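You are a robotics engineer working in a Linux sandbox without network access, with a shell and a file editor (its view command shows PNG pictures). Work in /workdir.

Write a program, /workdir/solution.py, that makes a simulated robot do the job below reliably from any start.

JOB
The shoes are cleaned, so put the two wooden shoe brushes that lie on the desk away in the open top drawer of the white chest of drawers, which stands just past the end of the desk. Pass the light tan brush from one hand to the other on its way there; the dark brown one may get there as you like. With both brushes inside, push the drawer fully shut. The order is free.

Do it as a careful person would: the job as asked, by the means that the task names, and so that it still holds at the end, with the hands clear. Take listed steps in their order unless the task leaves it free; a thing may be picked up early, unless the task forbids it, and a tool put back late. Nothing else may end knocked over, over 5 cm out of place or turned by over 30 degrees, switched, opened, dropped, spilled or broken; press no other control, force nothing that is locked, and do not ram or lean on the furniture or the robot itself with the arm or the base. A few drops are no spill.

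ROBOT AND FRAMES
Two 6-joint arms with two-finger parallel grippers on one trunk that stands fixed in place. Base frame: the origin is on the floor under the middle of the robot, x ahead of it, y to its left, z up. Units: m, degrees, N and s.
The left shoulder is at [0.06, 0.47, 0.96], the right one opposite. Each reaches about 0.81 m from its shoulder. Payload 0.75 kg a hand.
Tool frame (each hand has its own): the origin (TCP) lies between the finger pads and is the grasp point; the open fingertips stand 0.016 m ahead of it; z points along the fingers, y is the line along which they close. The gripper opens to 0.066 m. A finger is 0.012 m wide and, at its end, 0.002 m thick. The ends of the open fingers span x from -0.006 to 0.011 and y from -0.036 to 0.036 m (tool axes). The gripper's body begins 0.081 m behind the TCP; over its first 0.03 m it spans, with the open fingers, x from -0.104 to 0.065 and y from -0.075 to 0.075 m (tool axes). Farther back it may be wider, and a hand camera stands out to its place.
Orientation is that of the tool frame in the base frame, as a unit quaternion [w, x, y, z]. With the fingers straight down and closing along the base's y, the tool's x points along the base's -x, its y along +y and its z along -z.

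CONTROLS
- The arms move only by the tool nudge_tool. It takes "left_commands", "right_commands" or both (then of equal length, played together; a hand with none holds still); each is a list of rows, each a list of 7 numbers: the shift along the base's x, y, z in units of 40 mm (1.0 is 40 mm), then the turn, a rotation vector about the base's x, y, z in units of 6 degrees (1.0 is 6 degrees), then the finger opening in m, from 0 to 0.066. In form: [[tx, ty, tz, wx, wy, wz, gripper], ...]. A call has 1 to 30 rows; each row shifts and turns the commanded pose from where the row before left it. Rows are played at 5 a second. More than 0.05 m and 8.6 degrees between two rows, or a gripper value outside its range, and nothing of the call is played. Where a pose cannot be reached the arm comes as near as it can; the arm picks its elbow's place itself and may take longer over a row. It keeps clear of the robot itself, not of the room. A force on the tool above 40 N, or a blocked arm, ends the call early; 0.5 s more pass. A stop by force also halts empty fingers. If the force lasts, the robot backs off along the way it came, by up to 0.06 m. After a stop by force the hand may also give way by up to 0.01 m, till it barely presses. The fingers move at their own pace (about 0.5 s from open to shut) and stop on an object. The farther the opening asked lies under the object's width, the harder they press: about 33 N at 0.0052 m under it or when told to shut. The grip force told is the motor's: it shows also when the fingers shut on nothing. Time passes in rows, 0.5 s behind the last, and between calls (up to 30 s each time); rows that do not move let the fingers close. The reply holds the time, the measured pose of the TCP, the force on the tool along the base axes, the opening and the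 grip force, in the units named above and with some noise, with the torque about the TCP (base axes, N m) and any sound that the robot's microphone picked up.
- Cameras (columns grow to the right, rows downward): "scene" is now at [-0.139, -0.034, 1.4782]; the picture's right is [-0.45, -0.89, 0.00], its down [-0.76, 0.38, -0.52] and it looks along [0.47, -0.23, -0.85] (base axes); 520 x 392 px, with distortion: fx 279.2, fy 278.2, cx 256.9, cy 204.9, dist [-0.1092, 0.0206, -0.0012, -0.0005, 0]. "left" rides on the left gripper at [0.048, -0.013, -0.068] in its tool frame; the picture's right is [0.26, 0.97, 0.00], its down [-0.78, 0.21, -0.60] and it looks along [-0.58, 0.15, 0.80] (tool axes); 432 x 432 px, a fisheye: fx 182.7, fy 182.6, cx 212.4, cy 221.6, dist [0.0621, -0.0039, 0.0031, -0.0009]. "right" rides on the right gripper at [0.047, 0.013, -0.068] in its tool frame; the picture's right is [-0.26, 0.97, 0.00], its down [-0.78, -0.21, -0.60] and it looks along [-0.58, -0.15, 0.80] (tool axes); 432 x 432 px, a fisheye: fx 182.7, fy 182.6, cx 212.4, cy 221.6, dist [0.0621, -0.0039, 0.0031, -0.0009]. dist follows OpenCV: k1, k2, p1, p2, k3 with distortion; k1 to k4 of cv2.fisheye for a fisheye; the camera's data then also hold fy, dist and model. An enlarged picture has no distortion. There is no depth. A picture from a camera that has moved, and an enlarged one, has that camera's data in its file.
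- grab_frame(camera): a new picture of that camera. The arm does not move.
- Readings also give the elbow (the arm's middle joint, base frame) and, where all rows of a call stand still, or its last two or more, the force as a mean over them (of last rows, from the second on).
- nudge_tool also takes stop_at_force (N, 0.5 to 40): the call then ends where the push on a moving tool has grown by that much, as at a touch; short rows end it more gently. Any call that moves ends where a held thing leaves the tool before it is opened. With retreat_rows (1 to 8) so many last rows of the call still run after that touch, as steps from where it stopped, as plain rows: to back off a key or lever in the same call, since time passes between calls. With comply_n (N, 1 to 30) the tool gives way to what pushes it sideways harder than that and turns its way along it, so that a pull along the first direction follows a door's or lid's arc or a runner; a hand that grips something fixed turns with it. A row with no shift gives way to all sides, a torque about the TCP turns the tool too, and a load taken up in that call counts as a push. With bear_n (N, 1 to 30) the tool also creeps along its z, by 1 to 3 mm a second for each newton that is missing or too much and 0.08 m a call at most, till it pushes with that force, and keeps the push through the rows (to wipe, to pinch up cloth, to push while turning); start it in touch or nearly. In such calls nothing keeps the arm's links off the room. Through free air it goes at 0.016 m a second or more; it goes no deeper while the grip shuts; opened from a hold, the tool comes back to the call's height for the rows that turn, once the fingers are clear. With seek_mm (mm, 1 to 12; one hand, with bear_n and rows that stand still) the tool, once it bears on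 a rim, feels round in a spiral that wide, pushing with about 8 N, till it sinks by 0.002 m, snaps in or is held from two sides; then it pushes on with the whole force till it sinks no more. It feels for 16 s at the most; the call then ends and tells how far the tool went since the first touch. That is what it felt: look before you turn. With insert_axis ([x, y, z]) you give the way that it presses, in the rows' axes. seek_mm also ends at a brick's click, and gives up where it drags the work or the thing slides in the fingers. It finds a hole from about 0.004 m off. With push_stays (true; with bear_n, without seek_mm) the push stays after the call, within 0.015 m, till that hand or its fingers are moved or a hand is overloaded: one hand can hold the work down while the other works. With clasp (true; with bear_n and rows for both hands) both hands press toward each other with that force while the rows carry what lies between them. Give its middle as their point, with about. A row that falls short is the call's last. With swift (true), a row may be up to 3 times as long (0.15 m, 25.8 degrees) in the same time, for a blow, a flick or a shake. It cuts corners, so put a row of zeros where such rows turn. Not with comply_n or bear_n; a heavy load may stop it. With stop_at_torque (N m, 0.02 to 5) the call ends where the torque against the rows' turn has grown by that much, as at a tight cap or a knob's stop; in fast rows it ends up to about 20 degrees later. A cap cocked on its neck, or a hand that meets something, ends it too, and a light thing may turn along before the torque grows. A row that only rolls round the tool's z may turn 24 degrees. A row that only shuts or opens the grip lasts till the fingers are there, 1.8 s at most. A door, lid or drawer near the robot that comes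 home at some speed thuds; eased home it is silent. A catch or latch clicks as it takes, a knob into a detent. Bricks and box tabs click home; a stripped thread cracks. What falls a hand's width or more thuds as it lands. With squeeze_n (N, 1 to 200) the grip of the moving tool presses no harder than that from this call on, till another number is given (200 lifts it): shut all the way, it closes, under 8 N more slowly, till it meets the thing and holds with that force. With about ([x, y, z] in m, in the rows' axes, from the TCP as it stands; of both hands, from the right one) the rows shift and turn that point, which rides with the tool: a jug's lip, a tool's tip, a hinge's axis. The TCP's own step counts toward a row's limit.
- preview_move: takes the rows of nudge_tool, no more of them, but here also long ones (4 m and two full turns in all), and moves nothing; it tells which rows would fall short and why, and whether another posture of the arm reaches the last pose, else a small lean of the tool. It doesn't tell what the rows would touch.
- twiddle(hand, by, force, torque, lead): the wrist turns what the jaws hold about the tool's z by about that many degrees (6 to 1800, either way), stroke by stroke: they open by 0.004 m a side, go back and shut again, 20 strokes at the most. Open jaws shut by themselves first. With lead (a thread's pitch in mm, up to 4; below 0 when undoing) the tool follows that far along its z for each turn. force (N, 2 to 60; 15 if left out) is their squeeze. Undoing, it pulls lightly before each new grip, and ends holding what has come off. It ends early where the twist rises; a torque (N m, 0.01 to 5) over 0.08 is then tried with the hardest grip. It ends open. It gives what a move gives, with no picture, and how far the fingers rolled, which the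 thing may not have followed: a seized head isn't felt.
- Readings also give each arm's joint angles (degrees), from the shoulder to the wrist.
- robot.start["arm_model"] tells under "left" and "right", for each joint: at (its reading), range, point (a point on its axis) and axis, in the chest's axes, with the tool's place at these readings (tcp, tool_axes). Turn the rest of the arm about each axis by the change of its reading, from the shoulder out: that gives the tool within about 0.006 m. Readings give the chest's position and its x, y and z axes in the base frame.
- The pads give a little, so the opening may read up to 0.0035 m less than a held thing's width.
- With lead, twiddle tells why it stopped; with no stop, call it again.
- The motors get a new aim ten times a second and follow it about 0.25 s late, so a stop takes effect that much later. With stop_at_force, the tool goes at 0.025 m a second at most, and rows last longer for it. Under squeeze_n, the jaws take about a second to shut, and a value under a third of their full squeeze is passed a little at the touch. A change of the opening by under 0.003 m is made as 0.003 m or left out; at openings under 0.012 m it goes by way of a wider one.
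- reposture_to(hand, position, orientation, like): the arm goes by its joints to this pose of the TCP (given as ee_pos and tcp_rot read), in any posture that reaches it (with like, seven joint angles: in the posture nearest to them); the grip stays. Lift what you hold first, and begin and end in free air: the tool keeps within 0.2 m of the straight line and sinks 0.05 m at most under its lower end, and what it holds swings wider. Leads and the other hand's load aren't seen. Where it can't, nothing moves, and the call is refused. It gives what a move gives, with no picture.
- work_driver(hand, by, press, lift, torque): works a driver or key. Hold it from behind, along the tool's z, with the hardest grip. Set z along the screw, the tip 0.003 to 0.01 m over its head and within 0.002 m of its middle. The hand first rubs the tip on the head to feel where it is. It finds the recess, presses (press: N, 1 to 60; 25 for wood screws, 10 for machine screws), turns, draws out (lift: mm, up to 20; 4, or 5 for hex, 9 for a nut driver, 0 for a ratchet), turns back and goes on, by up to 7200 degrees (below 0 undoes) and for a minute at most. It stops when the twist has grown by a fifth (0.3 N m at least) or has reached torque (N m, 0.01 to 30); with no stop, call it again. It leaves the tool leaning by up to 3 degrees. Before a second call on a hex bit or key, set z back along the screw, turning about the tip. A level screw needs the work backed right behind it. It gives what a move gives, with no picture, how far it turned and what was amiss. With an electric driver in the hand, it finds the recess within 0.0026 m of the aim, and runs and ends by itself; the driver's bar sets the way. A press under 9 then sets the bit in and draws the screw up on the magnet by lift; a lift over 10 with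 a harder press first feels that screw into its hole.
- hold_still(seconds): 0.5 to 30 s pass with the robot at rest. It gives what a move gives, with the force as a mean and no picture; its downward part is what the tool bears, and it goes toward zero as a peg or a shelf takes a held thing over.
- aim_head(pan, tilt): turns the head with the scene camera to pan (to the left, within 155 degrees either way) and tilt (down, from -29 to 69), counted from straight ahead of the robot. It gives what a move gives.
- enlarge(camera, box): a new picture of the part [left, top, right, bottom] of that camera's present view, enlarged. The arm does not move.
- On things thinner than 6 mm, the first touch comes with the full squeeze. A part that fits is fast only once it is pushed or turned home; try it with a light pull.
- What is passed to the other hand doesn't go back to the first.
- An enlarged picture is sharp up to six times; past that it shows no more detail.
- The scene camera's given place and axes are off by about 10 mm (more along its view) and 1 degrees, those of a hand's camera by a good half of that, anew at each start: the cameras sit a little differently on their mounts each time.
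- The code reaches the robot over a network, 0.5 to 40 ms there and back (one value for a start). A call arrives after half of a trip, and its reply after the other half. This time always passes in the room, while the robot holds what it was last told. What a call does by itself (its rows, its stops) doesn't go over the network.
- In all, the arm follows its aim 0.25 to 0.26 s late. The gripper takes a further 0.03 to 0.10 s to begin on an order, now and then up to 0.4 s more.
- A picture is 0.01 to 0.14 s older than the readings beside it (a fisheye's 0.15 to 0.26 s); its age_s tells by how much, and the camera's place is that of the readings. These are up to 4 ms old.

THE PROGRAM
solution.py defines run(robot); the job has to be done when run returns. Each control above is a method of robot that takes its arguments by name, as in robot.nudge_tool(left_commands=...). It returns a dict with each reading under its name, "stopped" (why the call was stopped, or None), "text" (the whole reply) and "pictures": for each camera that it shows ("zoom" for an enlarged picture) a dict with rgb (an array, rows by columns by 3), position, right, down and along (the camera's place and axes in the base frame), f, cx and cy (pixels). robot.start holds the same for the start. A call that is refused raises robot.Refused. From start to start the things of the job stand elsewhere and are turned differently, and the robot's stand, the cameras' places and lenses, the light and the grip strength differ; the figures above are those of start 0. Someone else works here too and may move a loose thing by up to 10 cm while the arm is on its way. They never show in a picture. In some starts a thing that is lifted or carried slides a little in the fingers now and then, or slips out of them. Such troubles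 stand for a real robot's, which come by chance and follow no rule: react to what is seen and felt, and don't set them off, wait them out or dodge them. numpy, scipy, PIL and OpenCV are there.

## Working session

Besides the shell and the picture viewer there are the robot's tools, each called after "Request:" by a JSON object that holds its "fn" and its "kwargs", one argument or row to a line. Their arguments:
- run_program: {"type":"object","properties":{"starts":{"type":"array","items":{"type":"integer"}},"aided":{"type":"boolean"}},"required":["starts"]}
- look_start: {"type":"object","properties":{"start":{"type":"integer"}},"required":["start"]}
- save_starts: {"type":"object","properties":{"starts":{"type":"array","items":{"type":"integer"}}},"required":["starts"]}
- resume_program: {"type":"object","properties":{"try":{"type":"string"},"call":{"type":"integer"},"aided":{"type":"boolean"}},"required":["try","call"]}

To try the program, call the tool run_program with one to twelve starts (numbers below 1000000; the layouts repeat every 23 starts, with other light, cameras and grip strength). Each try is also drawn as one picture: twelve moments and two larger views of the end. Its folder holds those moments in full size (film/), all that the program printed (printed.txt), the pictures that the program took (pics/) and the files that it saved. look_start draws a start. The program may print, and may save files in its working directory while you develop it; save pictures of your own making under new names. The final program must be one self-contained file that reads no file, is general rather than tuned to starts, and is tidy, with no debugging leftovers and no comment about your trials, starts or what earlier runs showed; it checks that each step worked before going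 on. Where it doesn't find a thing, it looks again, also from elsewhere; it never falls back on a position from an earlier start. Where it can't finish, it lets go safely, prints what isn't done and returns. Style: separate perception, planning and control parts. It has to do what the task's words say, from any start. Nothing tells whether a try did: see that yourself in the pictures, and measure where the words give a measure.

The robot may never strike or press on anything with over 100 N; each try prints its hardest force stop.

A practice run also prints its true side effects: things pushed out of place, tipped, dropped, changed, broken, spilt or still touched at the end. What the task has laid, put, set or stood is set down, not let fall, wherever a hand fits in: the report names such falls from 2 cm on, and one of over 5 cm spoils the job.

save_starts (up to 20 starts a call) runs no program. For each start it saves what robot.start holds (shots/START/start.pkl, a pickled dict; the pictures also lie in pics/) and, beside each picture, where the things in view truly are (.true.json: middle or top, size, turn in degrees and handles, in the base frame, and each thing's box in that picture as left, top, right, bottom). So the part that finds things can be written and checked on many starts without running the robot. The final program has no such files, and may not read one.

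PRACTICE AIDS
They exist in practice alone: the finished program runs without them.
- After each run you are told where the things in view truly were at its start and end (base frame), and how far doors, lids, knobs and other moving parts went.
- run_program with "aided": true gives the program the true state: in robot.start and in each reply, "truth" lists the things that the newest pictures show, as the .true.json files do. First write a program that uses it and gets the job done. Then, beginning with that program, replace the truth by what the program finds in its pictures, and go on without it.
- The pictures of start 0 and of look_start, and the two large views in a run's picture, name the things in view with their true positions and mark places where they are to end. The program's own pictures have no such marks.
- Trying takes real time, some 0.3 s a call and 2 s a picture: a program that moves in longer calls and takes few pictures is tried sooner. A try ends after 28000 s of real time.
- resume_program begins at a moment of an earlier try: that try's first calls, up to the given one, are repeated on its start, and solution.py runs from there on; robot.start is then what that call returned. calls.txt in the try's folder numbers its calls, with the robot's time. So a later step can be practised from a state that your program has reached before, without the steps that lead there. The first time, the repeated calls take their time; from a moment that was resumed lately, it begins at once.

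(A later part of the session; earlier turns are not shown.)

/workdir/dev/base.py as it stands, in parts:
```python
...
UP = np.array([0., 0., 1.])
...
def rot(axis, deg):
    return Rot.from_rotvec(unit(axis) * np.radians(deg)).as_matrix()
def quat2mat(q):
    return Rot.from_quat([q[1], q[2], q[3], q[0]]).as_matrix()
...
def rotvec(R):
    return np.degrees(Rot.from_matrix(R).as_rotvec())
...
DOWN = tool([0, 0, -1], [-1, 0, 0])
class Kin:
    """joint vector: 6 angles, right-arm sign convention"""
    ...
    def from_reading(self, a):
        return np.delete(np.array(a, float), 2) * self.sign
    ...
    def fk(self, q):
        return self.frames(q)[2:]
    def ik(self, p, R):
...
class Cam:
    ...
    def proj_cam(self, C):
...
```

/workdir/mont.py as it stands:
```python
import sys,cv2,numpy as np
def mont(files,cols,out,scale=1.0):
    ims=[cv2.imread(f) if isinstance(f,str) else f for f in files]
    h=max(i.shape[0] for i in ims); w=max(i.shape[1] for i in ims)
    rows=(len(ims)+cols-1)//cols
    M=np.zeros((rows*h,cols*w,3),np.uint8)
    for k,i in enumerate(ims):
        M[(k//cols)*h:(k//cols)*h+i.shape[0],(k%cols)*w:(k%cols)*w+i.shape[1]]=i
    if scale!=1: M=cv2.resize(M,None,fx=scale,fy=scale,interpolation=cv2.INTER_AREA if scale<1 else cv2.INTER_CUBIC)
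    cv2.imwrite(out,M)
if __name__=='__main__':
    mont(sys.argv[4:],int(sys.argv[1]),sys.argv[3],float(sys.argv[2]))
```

Request:
{"fn": "run_program", "kwargs": {
  "starts": [3],
  "aided": true
}}

```text
start 3: the program ran to its end; ended at 45 s after 35 calls; force stops 0; side effects: none; picture: runs/006_start3/film.png
truly, at the start (base frame, m): horsehair buffing brush middle [0.62, -0.309, 0.768], turned 143.0 degrees; top chest drawer inside top [0.06, -0.851, 0.692], turned 180.0 degrees; crepe suede brush middle [0.596, 0.445, 0.766], turned -144.0 degrees; top chest drawer middle [0.06, -0.791, 0.723], slid to 0.2 (shut 0.0, open 0.343); lint roller middle [0.618, 0.183, 0.776], turned 0.0 degrees
truly, at the end (base frame, m): horsehair buffing brush middle [0.62, -0.309, 0.768], turned 143.0 degrees; top chest drawer inside top [0.06, -0.851, 0.692], turned 180.0 degrees; crepe suede brush middle [0.596, 0.445, 0.766], turned -144.0 degrees; top chest drawer middle [0.06, -0.791, 0.723], slid to 0.2 (shut 0.0, open 0.343); high-necked striped top middle [0.671, -0.07, 0.765], its own corners (two of the hem, then the upper outer ends) [[0.855, -0.221, 0.752], [0.578, -0.2, 0.756], [0.73, -0.25, 0.759], [0.607, -0.249, 0.757]], the middle of its top edge [0.669, -0.225, 0.76], 33% lying open; lint roller middle [0.618, 0.183, 0.776], turned 0.0 degrees
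truly, parts that move: top chest drawer slides from 0 (shut) to 343 (open) mm: 200 at the start, 200 to 200 on the way, 200 at the end; lint roller drum turns from 0 (shut) to 360 (open) degrees: 0 at the start, 0 to 0 on the way, 0 at the end; desk lamp switch slides from 0 (shut) to 2 (open) mm: -0 at the start, -0 to -0 on the way, -0 at the end
eg [ 0.1  1.1 -0.3] F [15.2, -1.5, 5.2] q [-0. -2. 96.  0. 88. -0.] o 0.066 t 15.9
still left cmd [0.4  0.47 1.05] err mm [ 1.9 -0.8 -5.8] deg [ 0.   1.3 -0.1] F [16.7, -0.4, 6.3] q [-0. -2. 96. -0. 88. -0.] o 0.066 t 16.6
still left cmd [0.4  0.47 1.05] err mm [ 1.8 -0.8 -5.8] deg [ 0.   1.3 -0.1] F [14.7, -0.8, 4.9] q [-0. -2. 96. -0. 88. -0.] o 0.066 t 17.3
still left cmd [0.4  0.47 1.05] err mm [ 1.7 -0.7 -5.8] deg [ 0.   1.3 -0.1] F [15.4, -1.0, 5.2] q [-0. -2. 96. -0. 88. -0.] o 0.066 t 18.0
down3 left cmd [0.4   0.47  1.047] err mm [ 2.  -0.4 -5.1] deg [0. 1. 0.] F [14.7, -0.4, 5.0] q [-0. -2. 96. -0. 87. -0.] o 0.066 t 18.7
down3 left cmd [0.4   0.47  1.044] err mm [ 1.7 -0.3 -4.5] deg [0. 1. 0.] F [14.7, 0.0, 5.7] q [-0. -2. 97. -0. 87. -0.] o 0.066 t 19.4
down3 left cmd [0.4   0.47  1.041] err mm [ 1.3 -0.3 -4.8] deg [0. 1. 0.] F [15.9, 0.5, 4.4] q [-0. -2. 98. -0. 86. -0.] o 0.066 t 20.1
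down3 left cmd [0.4   0.47  1.038] err mm [ 1.3 -0.5 -4.1] deg [0.  0.9 0. ] F [14.8, -0.2, 5.0] q [-0. -3. 98. -0. 85. -0.] o 0.066 t 20.8
x3 left cmd [0.403 0.47  1.038] err mm [-1.6 -0.5 -4.3] deg [0.  0.8 0. ] F [-3.8, -1.0, -5.0] q [-0. -3. 98. -0. 85. -0.] o 0.066 t 21.5
x3 left cmd [0.406 0.47  1.038] err mm [-2.5  0.  -2.2] deg [0.  0.5 0. ] F [-8.8, -0.6, -5.6] q [-0. -3. 98. -0. 85. -0.] o 0.066 t 22.2
x3 left cmd [0.409 0.47  1.038] err mm [-2.9 -0.2  1.2] deg [ 0.  -0.3  0. ] F [-12.8, -0.4, -5.7] q [-0. -3. 97. -0. 85. -0.] o 0.066 t 22.9
x3 left cmd [0.412 0.47  1.038] err mm [-2.8 -0.1  1.4] deg [ 0.  -0.3  0. ] F [-13.3, 0.0, -6.7] q [-0. -2. 96. -0. 85. -0.] o 0.066 t 23.6
drawer right cmd [ 0.4 -0.6  1. ] err mm [-4.7  2.9 -1.9] deg [-0.3  1.1  0.6] F [-13.6, 5.0, -4.5] q [-20.   2. 100.  -1.  79.  69.] o 0.066 t 26.5
drawer right cmd [ 0.3  -0.72  1.  ] err mm [ 1.4  0.1 -7.7] deg [0.6 1.4 0.2] F [11.0, -12.2, 3.0] q [-46.   0. 103.  -0.  78.  44.] o 0.066 t 28.0
drawer right cmd [ 0.25 -0.76  1.  ] err mm [-0.2  0.8 -6.9] deg [1.3 0.5 0. ] F [1.3, -1.3, -3.5] q [-57.  -0. 103.   0.  78. -57.] o 0.066 t 30.9
drawer right cmd [ 0.25 -0.76  1.  ] err mm [-0.7  1.7 -5.2] deg [1.  1.5 0.3] F [-5.0, 6.6, -7.0] q [-56.  -0. 103.  -1.  79. 123.] o 0.066 t 36.2
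drawer right cmd [ 0.5 -0.7  1. ] err mm [-3.1  0.  -4.9] deg [ 0.2  1.6 -0.5] F [-21.0, 11.1, -8.4] q [-28.  29.  60.  -0.  92. 123.] o 0.066 t 38.3
back right cmd [ 0.45 -0.3   1.05] err mm [  4.5  -0.7 -12.4] deg [-0.8  1.  -0.9] F [19.7, 8.0, 6.3] q [23. 15. 75. -0. 92. 24.] o 0.066 t 42.6
```

```bash
cd /workdir; head -4 runs/006_start3/printed.txt; ls runs/006_start3/pics/*.png; python3 mont.py 3 1 v/a.png runs/006_start3/pics/*zoom.png runs/006_start3/pics/033_scene.png;  python3 mont.py 3 1.2 v/b.png $(ls runs/006_start3/pics/*right.png)
```

```text
roll0 left cmd [0.38 0.15 1.08] err mm [-0.1  2.1 -0.5] deg [ 0.2 -0.2 -0.1] F [-14.3, 13.9, -10.8] q [-45.  20.  60.   0. 101. -35.] o 0.066 t 4.0
roll90 left cmd [0.38 0.15 1.08] err mm [-0.6 -0.2  0.3] deg [-0.4  0.4  0.3] F [-10.2, 10.0, -7.0] q [-45.  20.  59.  -0. 101.  55.] o 0.066 t 6.9
roll170 left cmd [0.38 0.15 1.08] err mm [-0.5  0.5  0. ] deg [0.8 1.3 0.7] F [-14.4, 15.4, -10.6] q [-45.  21.  57.  -0. 103. 154.] o 0.066 t 10.0
home left cmd [0.4  0.47 1.05] err mm [ 2.3 -1.7 -5.4] deg [ 0.1  1.1 -0.3] F [15.2, -1.5, 5.2] q [-0. -2. 96.  0. 88. -0.] o 0.066 t 15.9
runs/006_start3/pics/000_left.png
runs/006_start3/pics/000_right.png
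runs/006_start3/pics/000_scene.png
runs/006_start3/pics/002_scene.png
runs/006_start3/pics/004_zoom.png
runs/006_start3/pics/007_zoom.png
runs/006_start3/pics/009_zoom.png
runs/006_start3/pics/026_right.png
runs/006_start3/pics/028_right.png
runs/006_start3/pics/030_right.png
runs/006_start3/pics/033_right.png
runs/006_start3/pics/035_right.png
runs/006_start3/pics/039_scene.png
runs/006_start3/pics/040_zoom.png
runs/006_start3/pics/041_zoom.png[ WARN:0@0.045] global loadsave.cpp:275 findDecoder imread_('runs/006_start3/pics/033_scene.png'): can't open/read file: check file path/integrity
Traceback (most recent call last):
  File "/workdir/mont.py", line 12, in <module>
    mont(sys.argv[4:],int(sys.argv[1]),sys.argv[3],float(sys.argv[2]))
    ~~~~^^^^^^^^^^^^^^^^^^^^^^^^^^^^^^^^^^^^^^^^^^^^^^^^^^^^^^^^^^^^^^
  File "/workdir/mont.py", line 4, in mont
    h=max(i.shape[0] for i in ims); w=max(i.shape[1] for i in ims)
  File "/workdir/mont.py", line 4, in <genexpr>
    h=max(i.shape[0] for i in ims); w=max(i.shape[1] for i in ims)
          ^^^^^^^
AttributeError: 'NoneType' object has no attribute 'shape'
```

View /workdir/v/a.png

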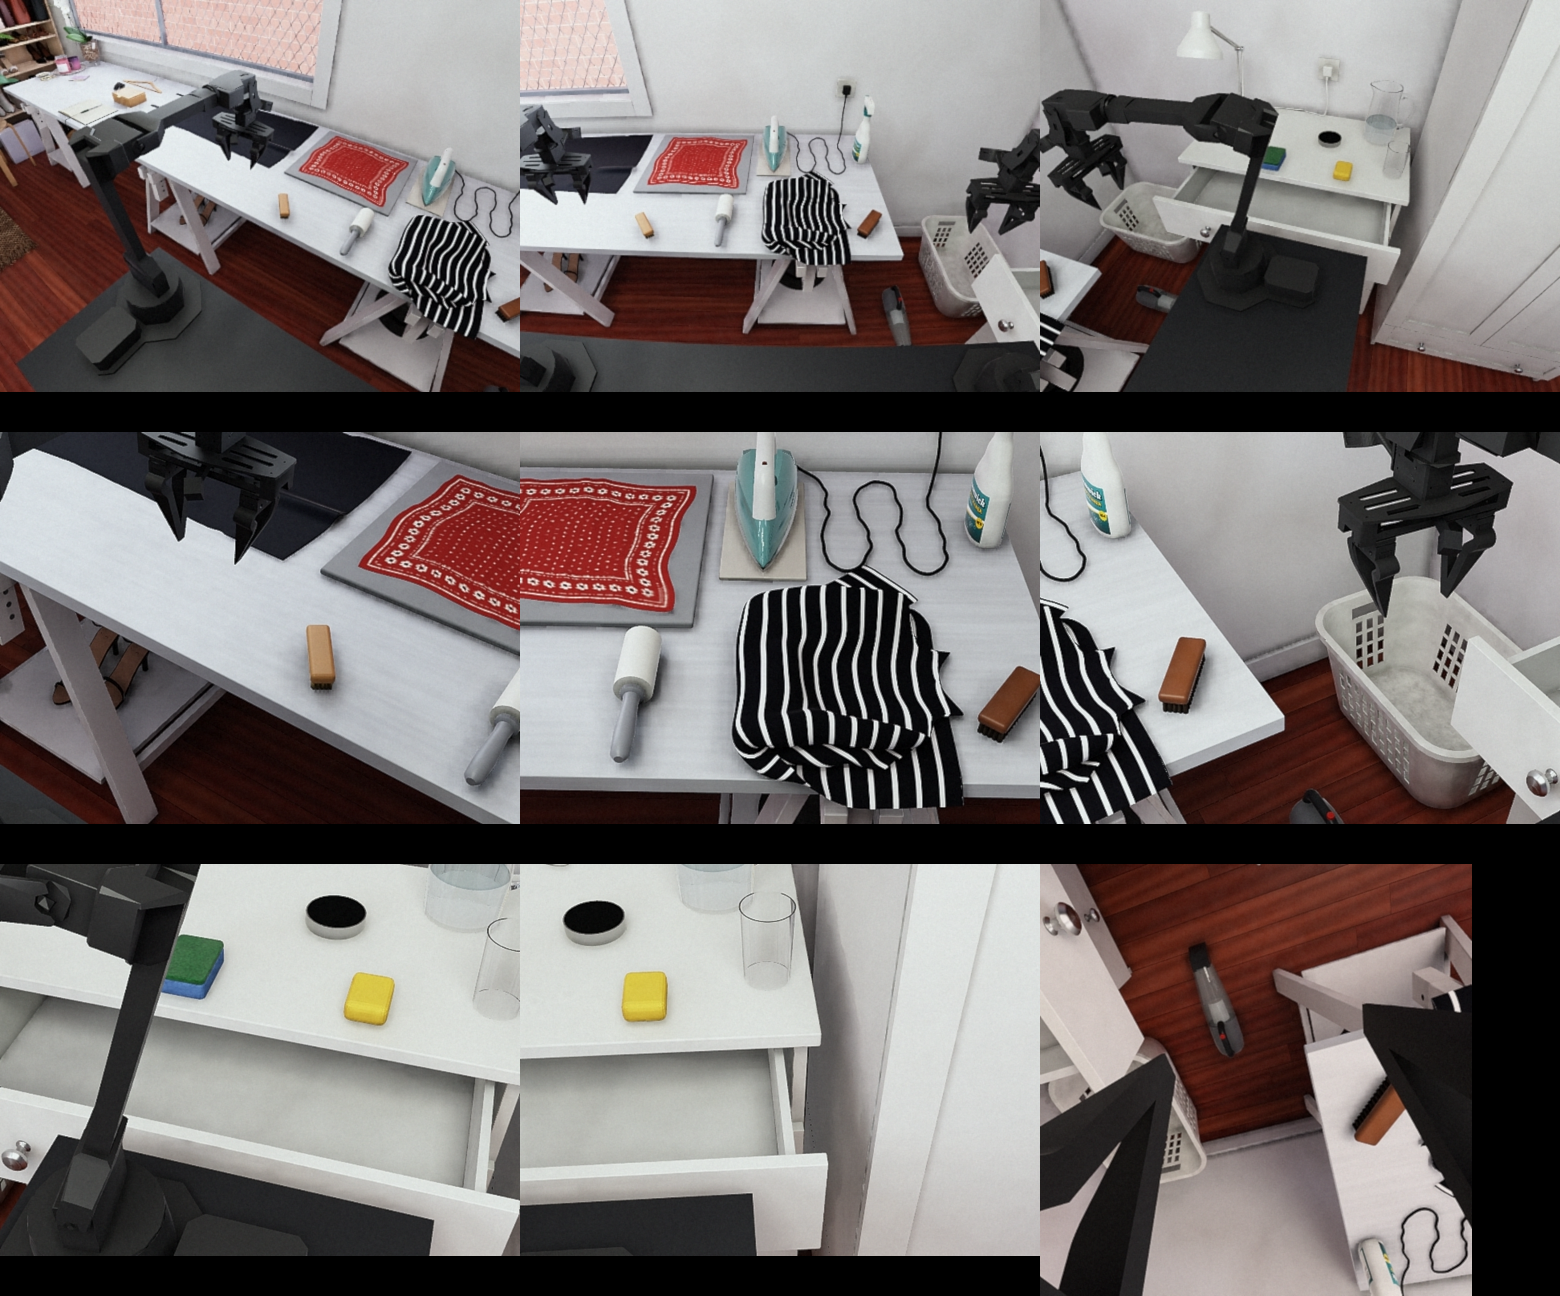

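View /workdir/v/b.png

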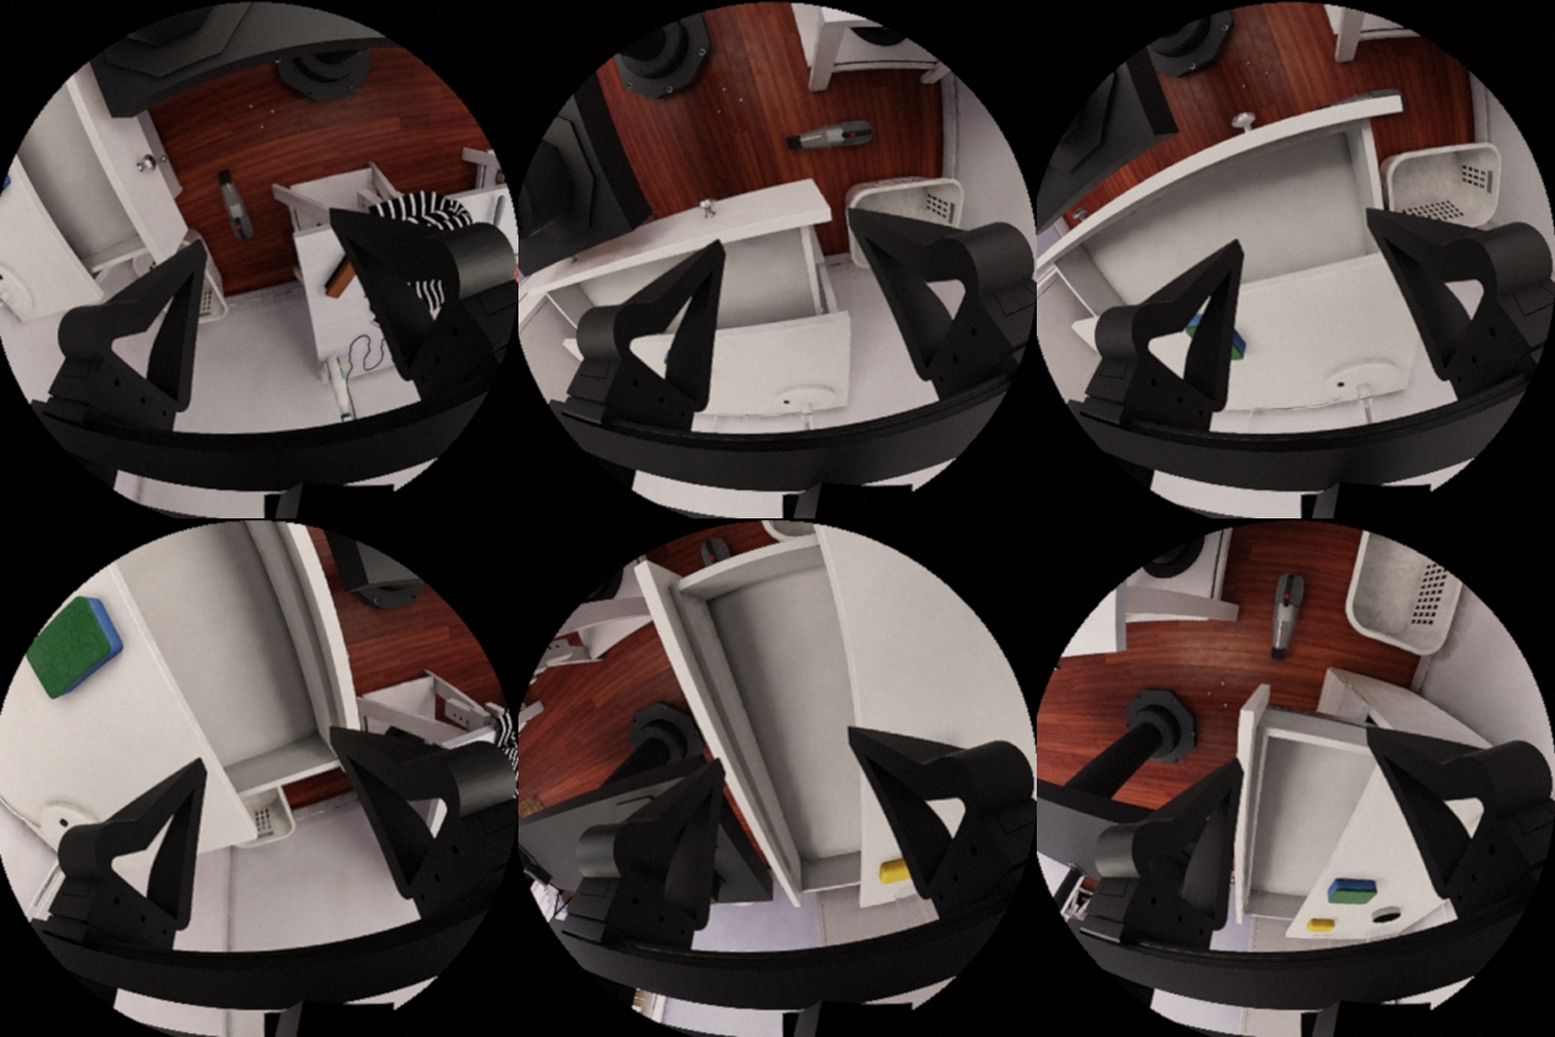

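```bash
cd /workdir; python3 mont.py 3 1 v/a.png runs/006_start3/pics/*zoom.png runs/006_start3/pics/039_scene.png
```

```text
(no output)
```

View /workdir/v/a.png

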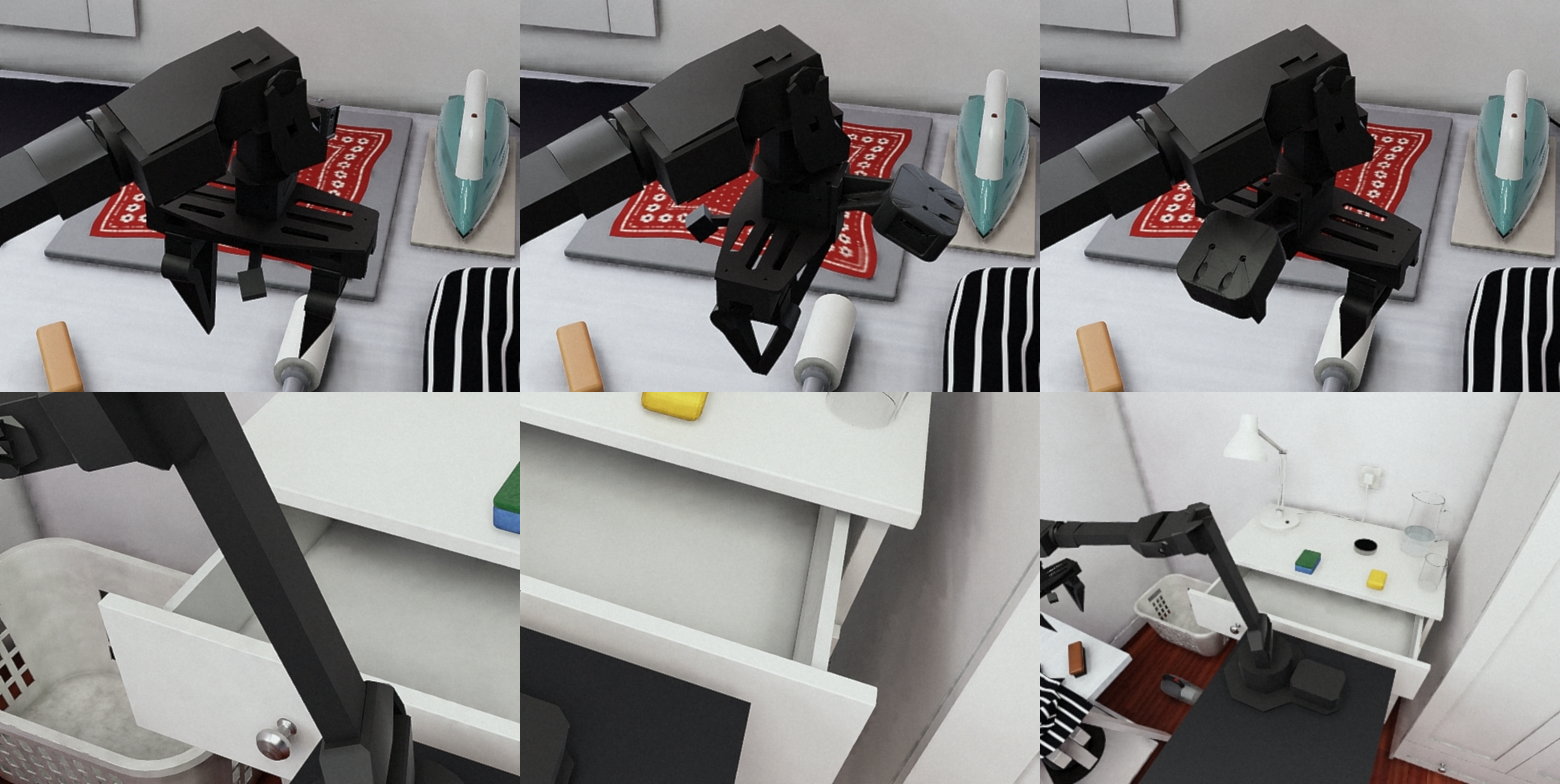

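```bash
cd /workdir; cat > t.py <<'E'
exec(open('dev/base.py').read())
from scipy.optimize import least_squares
log=pickle.load(open('runs/006_start3/log.pkl','rb'))
H=[Cam(r['pictures']['right']) for t,r in log if t=='grab_frame:drawer']
Z=[Cam(r['pictures']['zoom']) for t,r in log if t=='enlarge:dr']
def h(k,u,v): return ((u-(k%3)*518.4+0.5)/1.2-0.5,(v-(k//3)*518.4+0.5)/1.2-0.5)
obs=[(0,'A',h(1,829,208)),(0,'Ai',h(1,831,221)),(0,'Ab',h(1,813,179)),(0,'C',h(1,849,319)),(0,'Cb',h(1,847,312)),(0,'K1',h(1,708,205)),
(1,'A',h(2,1401,96)),(1,'Ai',h(2,1403,112)),(1,'K1',h(2,1243,121)),(1,'K2',h(2,1079,216)),
(2,'C',h(3,252,846)),(2,'Cb',h(3,258,839)),(2,'F1',h(3,316,733)),
(3,'A',h(4,635,566)),(3,'Ai',h(4,646,560)),(3,'B',h(4,793,905)),(3,'Bi',h(4,801,903)),(3,'D',h(4,866,907)),(3,'F1',h(4,709,600)),(3,'F2',h(4,803,859)),
(4,'A',h(5,1240,711)),(4,'Ai',h(5,1254,711)),(4,'B',h(5,1236,922)),(4,'Bi',h(5,1243,922)),(4,'D',h(5,1288,937)),
(5,'A',(99,213)),(5,'Ai',(107,199)),(5,'Ab',(135,326)),(5,'K1',(277,347)),
(6,'B',(352,316)),(6,'Bi',(357,296)),(6,'D',(401,121)),(6,'Db',(394,137))]
cams=H+Z
names='a yf t zf zb b yc zc tc'.split()
x0=np.array([0.4,-0.645,0.016,0.81,0.66,0.42,-0.83,0.84,0.02])
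def pts(g):
    a,yf,t,zf,zb,b,yc,zc,tc=g
    return dict(A=[.06+a,yf,zf],Ai=[.06+a,yf-t,zf],Ab=[.06+a,yf,zb],B=[.06-a,yf,zf],Bi=[.06-a,yf-t,zf],C=[.06+b,yc,zc],Cb=[.06+b,yc,zc-tc],D=[.06-b,yc,zc],Db=[.06-b,yc,zc-tc],K1=[.261,-.62,.742],K2=[-.141,-.62,.742],F1=[.4035,-.674,.692],F2=[-.2835,-.674,.692])
def res(x):
    P=pts(x[:9]); e=x[9:].reshape(6,6); out=[]
    for c,n,uv in obs:
        k=min(c,5); C=cams[c]; R=Rot.from_rotvec(e[k,3:]).as_matrix()@C.R
        out+=list((C.proj_cam((np.array([P[n]])-C.p-e[k,:3])@R)[0]-uv)/(1.0 if c<5 else 1.5))
    for k in range(6): out+=list(e[k,:3]/0.008)+list(e[k,3:]/np.radians(3 if k<5 else 1))
    return out
s=least_squares(res,np.r_[x0,np.zeros(36)],loss='soft_l1')
sd=np.sqrt(np.diag(np.linalg.inv(s.jac.T@s.jac)))
for n,v,d in zip(names,s.x,sd): print(n,round(v,4),round(d,4))
e=s.x[9:].reshape(6,6); print((e[:,:3]*1000).round(1)); print(np.degrees(e[:,3:]).round(1)); print(np.array(res(s.x))[:2*len(obs)].round(1))
E
python3 t.py
```

```text
a 0.3893 0.0022
yf -0.6403 0.0018
t 0.0176 0.001
zf 0.8206 0.0026
zb 0.6658 0.004
b 0.4044 0.0029
yc -0.8359 0.0055
zc 0.8462 0.0049
tc 0.0177 0.0022
[[ 2.  21.8 22.4]
 [ 9.7 18.9 14.6]
 [ 2.9  1.1 -4. ]
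 [ 5.6 -4.8 15.6]
 [-4.5 -5.1  0.4]
 [ 2.5 -2.5 -2.7]]
[[ 1.2  0.4  0.7]
 [ 1.4 -1.4 -2. ]
 [ 2.9 -1.3 -7.2]
 [ 2.7 -1.4 -2. ]
 [ 1.3  0.2 -4.1]
 [-0.3  0.7  0.8]]
[ 0.2  0.4 -0.3 -0.4  0.4  0.4  0.3  0.2  0.2 -0.2 -1.1 -0.4 -0.2 -0.1
  0.4 -0.5  0.2  1.2 -0.4 -0.4  2.   0.4 -3.7 -1.1  0.1  0.5 -0.4  1.
  0.6 -0.8  2.  -0.3  0.2  0.9 -2.3 -0.3 -0.2 -0.7 -0.1  0.6 -0.3 -0.8
  0.4  1.1  1.   0.1 -0.9  0.7 -0.2 -1.1 -0.5 -0.9  2.3  0.6 -0.4  0.2
  0.   0.1  0.6 -0.2 -1.4  0.8  0.1  0.1 -0.  -1.1]
```

```bash
cd /workdir; cat > dev/rob.py <<'E'
class Rig:
    def __init__(self, robot):
        self.robot = robot; self.r = robot.start; self.log = [('start', robot.start)]
        self.kin = {s: Kin(s) for s in ('left', 'right')}
        self.grip = {s: 0.066 if self.r[s + '_opening'] > 0.06 else 0.0 for s in ('left', 'right')}
    def pose(self, s): return np.array(self.r[s + '_ee_pos'], float), quat2mat(self.r[s + '_tcp_rot'])
    def q(self, s): return self.kin[s].from_reading(self.r[s + '_joint angles'])
    def truth(self, name):
        for tag, r in reversed(self.log):
            for t in r.get('truth', []):
                if t['name'].startswith(name): return t
    def call(self, name, tag='', **kw):
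        r = getattr(self.robot, name)(**kw)
        if 'left_ee_pos' in r: self.r = r
        self.log.append((name + ':' + tag, r)); return r
    def follow(self, s, poses, grip=None, tag='', **kw):
        if grip is not None: self.grip[s] = grip
        p0, R0 = self.pose(s)
        for i in range(0, len(poses), 30):
            rows = []
            for p, R in poses[i:i + 30]:
                rows.append([*((p - p0) / 0.04), *(rotvec(R @ R0.T) / 6), self.grip[s]]); p0, R0 = p, R
            r = self.call('nudge_tool', tag, **{s + '_commands': [[float(x) for x in r] for r in rows]}, **kw)
            if r['stopped']: print(tag, 'STOP', r['stopped']); break
        return r
    def line(self, s, p, R=None, step=0.03, **kw):
        p0, R0 = self.pose(s); R = R0 if R is None else R; p = np.array(p, float); w = rotvec(R @ R0.T)
        n = int(max(1, np.ceil(np.linalg.norm(p - p0) / step), np.ceil(np.linalg.norm(w) / 7)))
        return self.follow(s, [(p0 + (p - p0) * k / n, Rot.from_rotvec(np.radians(w) * k / n).as_matrix() @ R0) for k in range(1, n + 1)], **kw)
    def settle(self, s, p, R, tol=0.002, n=3):
        for i in range(n):
            if np.linalg.norm(self.pose(s)[0] - p) < tol: break
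            self.line(s, p, R, tag='settle')
    def fingers(self, s, w, **kw):
        return self.follow(s, [self.pose(s)] * 3, grip=w, **kw)
    def joints(self, s, p, R, **kw):
        k = self.kin[s]; q0 = self.q(s)
        q1 = k.ik(np.array(p, float), R)[0]
        n = 2
        while True:
            P = [k.fk(q0 + (q1 - q0) * i / n) for i in range(n + 1)]
            if all(np.linalg.norm(a[0] - b[0]) < 0.04 and np.linalg.norm(rotvec(a[1] @ b[1].T)) < 8 for a, b in zip(P, P[1:])): break
            n += 1
        return self.follow(s, P[1:], **kw)
    def report(self, s, tag='', p1=None):
        p, R = self.pose(s)
        print(tag, s, p.round(4), '' if p1 is None else ((p - p1) * 1000).round(1), 'F', self.r[s + '_contact_force'], 'q', self.q(s).round(0), 'o', self.r[s + '_opening'], self.r[s + '_grasp_force'], 't', self.r['time_s'])
    def save(self): pickle.dump(self.log, open('log.pkl', 'wb'))
E
cat > dev/e2.py <<'E'
def run(robot):
    g = Rig(robot); s = 'right'
    try:
        t = g.truth('horse'); c = np.array(t['centre']); yaw = (t['yaw'] + 90) % 180 - 90
        R = rot(UP, yaw) @ DOWN
        p = np.array([c[0], c[1], 0.78])
        g.joints(s, p + [-0.03, 0, 0.16], R); g.call('grab_frame', 'pre', camera=s)
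        g.line(s, p + [0, 0, 0.06], R); g.settle(s, p + [0, 0, 0.06], R); g.call('grab_frame', 'pre', camera=s)
        t = g.truth('horse'); print(t)
        c = np.array(t['centre']); p = np.array([c[0], c[1], 0.78])
        g.line(s, p, R, step=0.015); g.settle(s, p, R); g.report(s, 'at', p); g.call('grab_frame', 'at', camera=s)
        g.fingers(s, 0.0); g.report(s, 'shut', p); g.call('grab_frame', 'shut', camera=s); print(g.truth('horse'))
        g.line(s, p + [-0.03, 0, 0.06], R); g.call('hold_still', 'survey', seconds=0.5)
        for P, a in [((0.55, -0.40, 0.95), 0), ((0.40, -0.50, 0.98), -30), ((0.30, -0.74, 0.95), 0), ((0.30, -0.74, 0.90), -90), ((0.30, -0.74, 0.90), -180), ((0.30, -0.74, 0.92), 90), ((0.15, -0.76, 0.95), 0), ((0.40, -0.50, 0.98), -30), ((0.45, -0.10, 0.98), 90), ((0.45, -0.10, 0.98), -90)]:
            g.joints(s, P, rot(UP, a) @ DOWN); g.call('hold_still', 'survey', seconds=0.5); g.report(s, 'sv', np.array(P))
            if a in (-90, -180) and P[1] < -0.7: g.call('grab_frame', 'held', camera=s)
    finally:
        g.save()
E
cat dev/base.py dev/rob.py dev/e2.py > solution.py
```

```text
(no output)
```

Request:
{"fn": "run_program", "kwargs": {
  "starts": [3,7,16,32],
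  "aided": true
}}

```text
start 3: the program ran to its end; ended at 56 s after 39 calls; force stops 0; side effects: buffing brush is still touched; picture: runs/007_start3/film.png
truly, at the start (base frame, m): horsehair buffing brush middle [0.62, -0.309, 0.768], turned 143.0 degrees; top chest drawer inside top [0.06, -0.851, 0.692], turned 180.0 degrees; crepe suede brush middle [0.596, 0.445, 0.766], turned -144.0 degrees; top chest drawer middle [0.06, -0.791, 0.723], slid to 0.2 (shut 0.0, open 0.343); lint roller middle [0.618, 0.183, 0.776], turned 0.0 degrees
truly, at the end (base frame, m): horsehair buffing brush middle [0.449, -0.099, 0.966], turned 91.0 degrees; top chest drawer inside top [0.06, -0.851, 0.692], turned 180.0 degrees; crepe suede brush middle [0.596, 0.445, 0.766], turned -144.0 degrees; top chest drawer middle [0.06, -0.791, 0.723], slid to 0.2 (shut 0.0, open 0.343); high-necked striped top middle [0.671, -0.07, 0.765], its own corners (two of the hem, then the upper outer ends) [[0.855, -0.221, 0.752], [0.578, -0.2, 0.756], [0.73, -0.25, 0.759], [0.607, -0.249, 0.757]], the middle of its top edge [0.669, -0.225, 0.76], 33% lying open; lint roller middle [0.618, 0.183, 0.776], turned 0.0 degrees; lint roller drum middle [0.675, 0.183, 0.776], turned to 0.0 degrees (shut 0.0, open 360.0)
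truly, parts that move: top chest drawer slides from 0 (shut) to 343 (open) mm: 200 at the start, 200 to 200 on the way, 200 at the end; desk lamp switch slides from 0 (shut) to 2 (open) mm: -0 at the start, -0 to -0 on the way, -0 at the end; lint roller drum turns from 0 (shut) to 360 (open) degrees: 0 at the start, 0 to 0 on the way, 0 at the end
{'name': 'horsehair buffing brush', 'centre': [0.62, -0.309, 0.768], 'size': [0.12, 0.04, 0.036], 'yaw': 143.0, 'tilt': 0, 'foot_top_z': [0.75, 0.786]}
at right [ 0.6198 -0.3082  0.7797] [-0.2  0.8 -0.3] F [-28.4, -8.1, 2.9] q [16. 62. 42.  0. 76. 53.] o 0.066 0.0 t 9.3
shut right [ 0.6199 -0.3083  0.7796] [-0.1  0.7 -0.4] F [-14.1, -3.6, 3.1] q [16. 62. 42.  0. 76. 53.] o 0.0396 24.5 t 10.6
{'name': 'horsehair buffing brush', 'centre': [0.62, -0.309, 0.768], 'size': [0.12, 0.04, 0.036], 'yaw': 143.0, 'tilt': 0, 'foot_top_z': [0.75, 0.786]}
sv right [ 0.5565 -0.3967  0.9554] [6.5 3.3 5.4] F [23.2, 4.2, 0.8] q [ 8. 31. 65.  2. 85.  8.] o 0.0393 23.7 t 15.3
sv right [ 0.3989 -0.5002  0.993 ] [-1.1 -0.2 13. ] F [16.1, -0.5, 3.1] q [ -5.  -2. 106.  -0.  76.  24.] o 0.0393 23.7 t 17.8
sv right [ 0.2977 -0.7369  0.9564] [-2.3  3.1  6.4] F [-2.8, 4.1, 2.3] q [-49.   3. 107.   2.  71. -49.] o 0.0393 24.1 t 20.7
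sv right [ 0.3016 -0.7433  0.9029] [ 1.6 -3.3  2.9] F [2.5, -2.8, 4.8] q [-48.   8. 111.  -1.  61.  42.] o 0.0393 23.8 t 24.6
sv right [ 0.3004 -0.7396  0.8973] [ 0.4  0.4 -2.7] F [2.2, -1.8, 3.6] q [-48.   9. 112.  -0.  61. 132.] o 0.0393 24.2 t 28.6
sv right [ 0.2987 -0.7373  0.9106] [-1.3  2.7 -9.4] F [7.8, -7.1, -4.0] q [ -48.    8.  110.   -1.   64. -137.] o 0.0393 23.6 t 37.4
sv right [ 0.1537 -0.7632  0.9546] [ 3.7 -3.2  4.6] F [5.5, -13.6, -0.4] q [-71.  -5. 117.  -2.  69. -71.] o 0.0393 23.6 t 41.4
sv right [ 0.3943 -0.4997  0.9819] [-5.7  0.3  1.9] F [-12.9, 1.1, -5.7] q [ -4.  -2. 107.  -2.  76.  27.] o 0.0393 23.3 t 44.9
sv right [ 0.4535 -0.1014  0.9771] [ 3.5 -1.4 -2.9] F [-23.2, -21.2, -9.3] q [ 43.  42.  42.   1.  97. -47.] o 0.0393 23.6 t 49.6
sv right [ 0.4494 -0.0978  0.9766] [-0.6  2.2 -3.4] F [0.0, 0.9, 1.1] q [ 44.  44.  38.  -0. 100. 133.] o 0.0393 23.6 t 55.7

start 7: the program ran to its end; ended at 55 s after 36 calls; force stops 0; side effects: buffing brush is still touched; picture: runs/007_start7/film.png
truly, at the start (base frame, m): horsehair buffing brush middle [0.563, -0.373, 0.768], turned 9.0 degrees; top chest drawer inside top [0.06, -0.851, 0.692], turned 180.0 degrees; crepe suede brush middle [0.547, 0.433, 0.766], turned 94.0 degrees; top chest drawer middle [0.06, -0.791, 0.723], slid to 0.2 (shut 0.0, open 0.343); lint roller middle [0.618, 0.183, 0.776], turned 0.0 degrees
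truly, at the end (base frame, m): horsehair buffing brush middle [0.451, -0.103, 0.973], turned -89.0 degrees; top chest drawer inside top [0.06, -0.851, 0.692], turned 180.0 degrees; crepe suede brush middle [0.547, 0.433, 0.766], turned 94.0 degrees; top chest drawer middle [0.06, -0.791, 0.723], slid to 0.2 (shut 0.0, open 0.343); high-necked striped top middle [0.671, -0.07, 0.765], its own corners (two of the hem, then the upper outer ends) [[0.855, -0.221, 0.752], [0.578, -0.2, 0.756], [0.73, -0.25, 0.759], [0.607, -0.249, 0.757]], the middle of its top edge [0.669, -0.225, 0.76], 33% lying open; lint roller middle [0.618, 0.183, 0.776], turned 0.0 degrees; lint roller drum middle [0.675, 0.183, 0.776], turned to 0.0 degrees (shut 0.0, open 360.0)
truly, parts that move: top chest drawer slides from 0 (shut) to 343 (open) mm: 200 at the start, 200 to 200 on the way, 200 at the end; desk lamp switch slides from 0 (shut) to 2 (open) mm: -0 at the start, -0 to -0 on the way, -0 at the end; lint roller drum turns from 0 (shut) to 360 (open) degrees: 0 at the start, 0 to 0 on the way, 0 at the end
{'name': 'horsehair buffing brush', 'centre': [0.563, -0.373, 0.768], 'size': [0.12, 0.04, 0.036], 'yaw': 9.0, 'tilt': 0, 'foot_top_z': [0.75, 0.786]}
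at right [ 0.5587 -0.3733  0.7758] [-4.3 -0.3 -4.2] F [-14.4, -3.4, -0.7] q [11. 45. 76. -0. 60.  2.] o 0.0659 0.1 t 7.6
shut right [ 0.5587 -0.3725  0.7771] [-4.3  0.5 -2.9] F [-15.5, -3.2, 0.4] q [11. 45. 76. -0. 61.  2.] o 0.0378 33.0 t 8.9
{'name': 'horsehair buffing brush', 'centre': [0.563, -0.372, 0.769], 'size': [0.12, 0.04, 0.036], 'yaw': 9.0, 'tilt': 0, 'foot_top_z': [0.751, 0.788]}
sv right [ 0.5533 -0.3983  0.947 ] [ 3.3  1.7 -3. ] F [9.5, 1.5, -4.3] q [ 8. 31. 67.  0. 83.  8.] o 0.0375 33.2 t 13.6
sv right [ 0.4042 -0.5     0.9947] [ 4.2  0.  14.7] F [15.7, -0.3, 1.4] q [ -4.  -2. 105.  -1.  76.  26.] o 0.0375 33.1 t 16.1
sv right [ 0.2976 -0.7389  0.9604] [-2.4  1.1 10.4] F [-2.6, 3.9, 1.6] q [-50.   3. 106.   2.  71. -50.] o 0.0375 33.1 t 19.1
sv right [ 0.3004 -0.7423  0.9031] [ 0.4 -2.3  3.1] F [0.5, -1.0, 5.2] q [-48.   8. 111.  -0.  61.  42.] o 0.0375 33.3 t 23.0
sv right [ 0.2989 -0.7401  0.8987] [-1.1 -0.1 -1.3] F [1.1, -1.9, 2.1] q [-48.   8. 112.  -0.  60. 132.] o 0.0375 32.8 t 27.0
sv right [ 0.2973 -0.7366  0.9052] [ -2.7   3.4 -14.8] F [3.3, -3.6, -6.2] q [ -48.    8.  110.   -0.   64. -138.] o 0.0375 32.3 t 35.9
sv right [ 0.1529 -0.7639  0.9556] [ 2.9 -3.9  5.6] F [5.1, -13.4, -1.4] q [-71.  -5. 117.  -3.  70. -70.] o 0.0375 32.9 t 39.8
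sv right [ 0.397  -0.4997  0.9839] [-3.   0.3  3.9] F [-11.9, -0.5, -5.6] q [ -4.  -2. 107.  -2.  76.  27.] o 0.0375 33.1 t 43.6
sv right [ 0.4531 -0.102   0.9753] [ 3.1 -2.  -4.7] F [-17.8, -17.6, -7.8] q [ 43.  41.  43.   1.  96. -47.] o 0.0375 32.4 t 48.4
sv right [ 0.4497 -0.0982  0.9817] [-0.3  1.8  1.7] F [-5.7, -6.0, -1.7] q [ 44.  43.  38.  -0. 100. 133.] o 0.0375 33.4 t 54.5

start 16: the program ran to its end; ended at 57 s after 38 calls; force stops 0; side effects: buffing brush is still touched; picture: runs/007_start16/film.png
truly, at the start (base frame, m): horsehair buffing brush middle [0.579, -0.345, 0.768], turned 7.0 degrees; top chest drawer inside top [0.06, -0.851, 0.692], turned 180.0 degrees; crepe suede brush middle [0.601, 0.547, 0.766], turned -88.0 degrees; top chest drawer middle [0.06, -0.791, 0.723], slid to 0.2 (shut 0.0, open 0.343); lint roller middle [0.618, 0.183, 0.776], turned 0.0 degrees
truly, at the end (base frame, m): horsehair buffing brush middle [0.446, -0.099, 0.954], turned -89.0 degrees; top chest drawer inside top [0.06, -0.851, 0.692], turned 180.0 degrees; crepe suede brush middle [0.601, 0.547, 0.766], turned -88.0 degrees; top chest drawer middle [0.06, -0.791, 0.723], slid to 0.2 (shut 0.0, open 0.343); high-necked striped top middle [0.671, -0.07, 0.765], its own corners (two of the hem, then the upper outer ends) [[0.855, -0.221, 0.752], [0.578, -0.2, 0.756], [0.73, -0.25, 0.759], [0.607, -0.249, 0.757]], the middle of its top edge [0.669, -0.225, 0.76], 33% lying open; lint roller middle [0.618, 0.183, 0.776], turned 0.0 degrees; lint roller drum middle [0.675, 0.183, 0.776], turned to 0.0 degrees (shut 0.0, open 360.0)
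truly, parts that move: top chest drawer slides from 0 (shut) to 343 (open) mm: 200 at the start, 200 to 200 on the way, 200 at the end; desk lamp switch slides from 0 (shut) to 2 (open) mm: -0 at the start, -0 to -0 on the way, -0 at the end; lint roller drum turns from 0 (shut) to 360 (open) degrees: 0 at the start, 0 to 0 on the way, 0 at the end
{'name': 'horsehair buffing brush', 'centre': [0.651, -0.35, 0.768], 'size': [0.12, 0.04, 0.036], 'yaw': 8.0, 'tilt': 0, 'foot_top_z': [0.75, 0.786]}
at right [ 0.6496 -0.3511  0.7804] [-1.4 -1.1  0.4] F [-8.0, -0.8, 3.5] q [12. 70. 26. -0. 85.  5.] o 0.0661 0.1 t 9.6
shut right [ 0.6493 -0.3514  0.7798] [-1.7 -1.4 -0.2] F [-27.5, -5.2, 3.8] q [11. 70. 25. -0. 85.  5.] o 0.0391 33.0 t 11.0
{'name': 'horsehair buffing brush', 'centre': [0.651, -0.351, 0.768], 'size': [0.12, 0.04, 0.036], 'yaw': 8.0, 'tilt': 0, 'foot_top_z': [0.75, 0.786]}
sv right [ 0.5554 -0.3946  0.9576] [5.4 5.4 7.6] F [23.3, 3.8, 2.0] q [ 9. 30. 66.  0. 83.  8.] o 0.0391 33.3 t 15.8
sv right [ 0.399  -0.5017  0.9927] [-1.  -1.7 12.7] F [15.6, -0.9, 1.8] q [ -5.  -2. 106.  -1.  76.  25.] o 0.0391 33.6 t 18.3
sv right [ 0.2988 -0.7372  0.9583] [-1.2  2.8  8.3] F [-8.1, 10.1, -1.8] q [-49.   3. 106.   2.  71. -49.] o 0.0391 33.2 t 21.3
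sv right [ 0.3034 -0.7431  0.9021] [ 3.4 -3.1  2.1] F [0.6, -0.1, 5.2] q [-48.   9. 110.  -1.  62.  42.] o 0.0391 32.7 t 25.2
sv right [ 0.2995 -0.7387  0.8948] [-0.5  1.3 -5.2] F [4.6, -2.6, 1.1] q [-48.   9. 112.  -1.  60. 132.] o 0.0391 33.1 t 29.2
sv right [ 0.297  -0.7386  0.9111] [-3.   1.4 -8.9] F [5.4, -7.2, -4.3] q [ -48.    8.  109.   -1.   65. -137.] o 0.0391 33.5 t 38.2
sv right [ 0.1529 -0.7619  0.9545] [ 2.9 -1.9  4.5] F [3.7, -12.7, -0.9] q [-71.  -6. 117.  -2.  69. -71.] o 0.0391 33.4 t 42.2
sv right [ 0.3974 -0.5001  0.9821] [-2.6 -0.1  2.1] F [-12.5, -0.7, -5.3] q [ -4.  -1. 107.  -2.  76.  27.] o 0.0391 33.0 t 46.0
sv right [ 0.4532 -0.1007  0.9802] [ 3.2 -0.7  0.2] F [-21.9, -20.7, -9.2] q [ 43.  42.  40.   1.  98. -46.] o 0.0391 33.2 t 50.8
sv right [ 0.4497 -0.0996  0.979 ] [-0.3  0.4 -1. ] F [-7.2, -6.9, -1.1] q [ 44.  43.  40.  -0. 100. 133.] o 0.0391 32.8 t 57.0

start 32: the program ran to its end; ended at 58 s after 39 calls; force stops 0; side effects: buffing brush is still touched; picture: runs/007_start32/film.png
truly, at the start (base frame, m): horsehair buffing brush middle [0.561, -0.355, 0.768], turned 74.0 degrees; top chest drawer inside top [0.06, -0.851, 0.692], turned 180.0 degrees; crepe suede brush middle [0.669, 0.561, 0.766], turned -179.0 degrees; top chest drawer middle [0.06, -0.791, 0.723], slid to 0.2 (shut 0.0, open 0.343); lint roller middle [0.618, 0.183, 0.776], turned 0.0 degrees
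truly, at the end (base frame, m): horsehair buffing brush middle [0.451, -0.094, 0.961], turned -86.0 degrees; top chest drawer inside top [0.06, -0.851, 0.692], turned 180.0 degrees; crepe suede brush middle [0.669, 0.561, 0.766], turned -179.0 degrees; top chest drawer middle [0.06, -0.791, 0.723], slid to 0.2 (shut 0.0, open 0.343); high-necked striped top middle [0.671, -0.07, 0.765], its own corners (two of the hem, then the upper outer ends) [[0.855, -0.221, 0.752], [0.578, -0.2, 0.756], [0.73, -0.25, 0.759], [0.607, -0.249, 0.757]], the middle of its top edge [0.669, -0.225, 0.76], 33% lying open; lint roller middle [0.618, 0.183, 0.776], turned 0.0 degrees; lint roller drum middle [0.675, 0.183, 0.776], turned to 0.0 degrees (shut 0.0, open 360.0)
truly, parts that move: top chest drawer slides from 0 (shut) to 343 (open) mm: 200 at the start, 200 to 200 on the way, 200 at the end; desk lamp switch slides from 0 (shut) to 2 (open) mm: -0 at the start, -0 to -0 on the way, -0 at the end; lint roller drum turns from 0 (shut) to 360 (open) degrees: 0 at the start, 0 to 0 on the way, 0 at the end
{'name': 'horsehair buffing brush', 'centre': [0.561, -0.355, 0.768], 'size': [0.12, 0.04, 0.036], 'yaw': 74.0, 'tilt': 0, 'foot_top_z': [0.75, 0.786]}
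at right [ 0.5605 -0.3548  0.7779] [-0.5  0.2 -2.1] F [-11.2, -3.6, 2.2] q [ 13.  45.  75.   0.  60. -61.] o 0.066 0.2 t 9.6
shut right [ 0.5608 -0.355   0.778 ] [-0.2  0.  -2. ] F [-7.5, -2.1, 0.9] q [ 13.  45.  75.  -0.  60. -61.] o 0.0395 25.0 t 11.0
{'name': 'horsehair buffing brush', 'centre': [0.561, -0.355, 0.768], 'size': [0.12, 0.04, 0.036], 'yaw': 76.0, 'tilt': 0, 'foot_top_z': [0.75, 0.786]}
sv right [ 0.5524 -0.3962  0.945 ] [ 2.4  3.8 -5. ] F [1.3, 0.2, -8.6] q [ 9. 32. 66. -2. 84.  9.] o 0.0394 24.4 t 16.7
sv right [ 0.4036 -0.5032  0.9921] [ 3.6 -3.2 12.1] F [12.9, -0.6, 0.3] q [ -5.  -2. 105.  -1.  76.  26.] o 0.0394 25.0 t 19.3
sv right [ 0.2973 -0.7387  0.9631] [-2.7  1.3 13.1] F [0.3, 1.0, 4.2] q [-49.   3. 106.   2.  72. -50.] o 0.0394 24.9 t 22.3
sv right [ 0.3001 -0.7396  0.9013] [0.1 0.4 1.3] F [0.3, -0.3, 4.2] q [-48.   8. 112.  -0.  61.  42.] o 0.0394 25.1 t 26.2
sv right [ 0.2992 -0.7379  0.8965] [-0.8  2.1 -3.5] F [-5.5, 5.0, -0.8] q [-48.   8. 112.  -0.  60. 133.] o 0.0392 24.1 t 30.2
sv right [ 0.2992 -0.7392  0.9109] [-0.8  0.8 -9.1] F [6.7, -8.4, -3.8] q [ -48.    8.  109.   -1.   65. -137.] o 0.0392 23.6 t 39.2
sv right [ 0.1525 -0.7631  0.9526] [ 2.5 -3.1  2.6] F [3.9, -11.4, -2.9] q [-71.  -5. 117.  -2.  69. -72.] o 0.0392 23.7 t 43.1
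sv right [ 0.3982 -0.5     0.9865] [-1.8  0.   6.5] F [-11.2, 0.3, -4.5] q [ -4.  -2. 106.  -2.  76.  27.] o 0.0392 24.6 t 46.9
sv right [ 0.4488 -0.1024  0.9756] [-1.2 -2.4 -4.4] F [-17.7, -16.5, -6.9] q [ 43.  40.  45.   0.  96. -46.] o 0.0392 24.6 t 51.8
sv right [ 0.4508 -0.0974  0.9797] [ 0.8  2.6 -0.3] F [-19.4, -18.5, -8.5] q [ 44.  44.  38.   0. 100. 133.] o 0.0392 24.3 t 58.1
```

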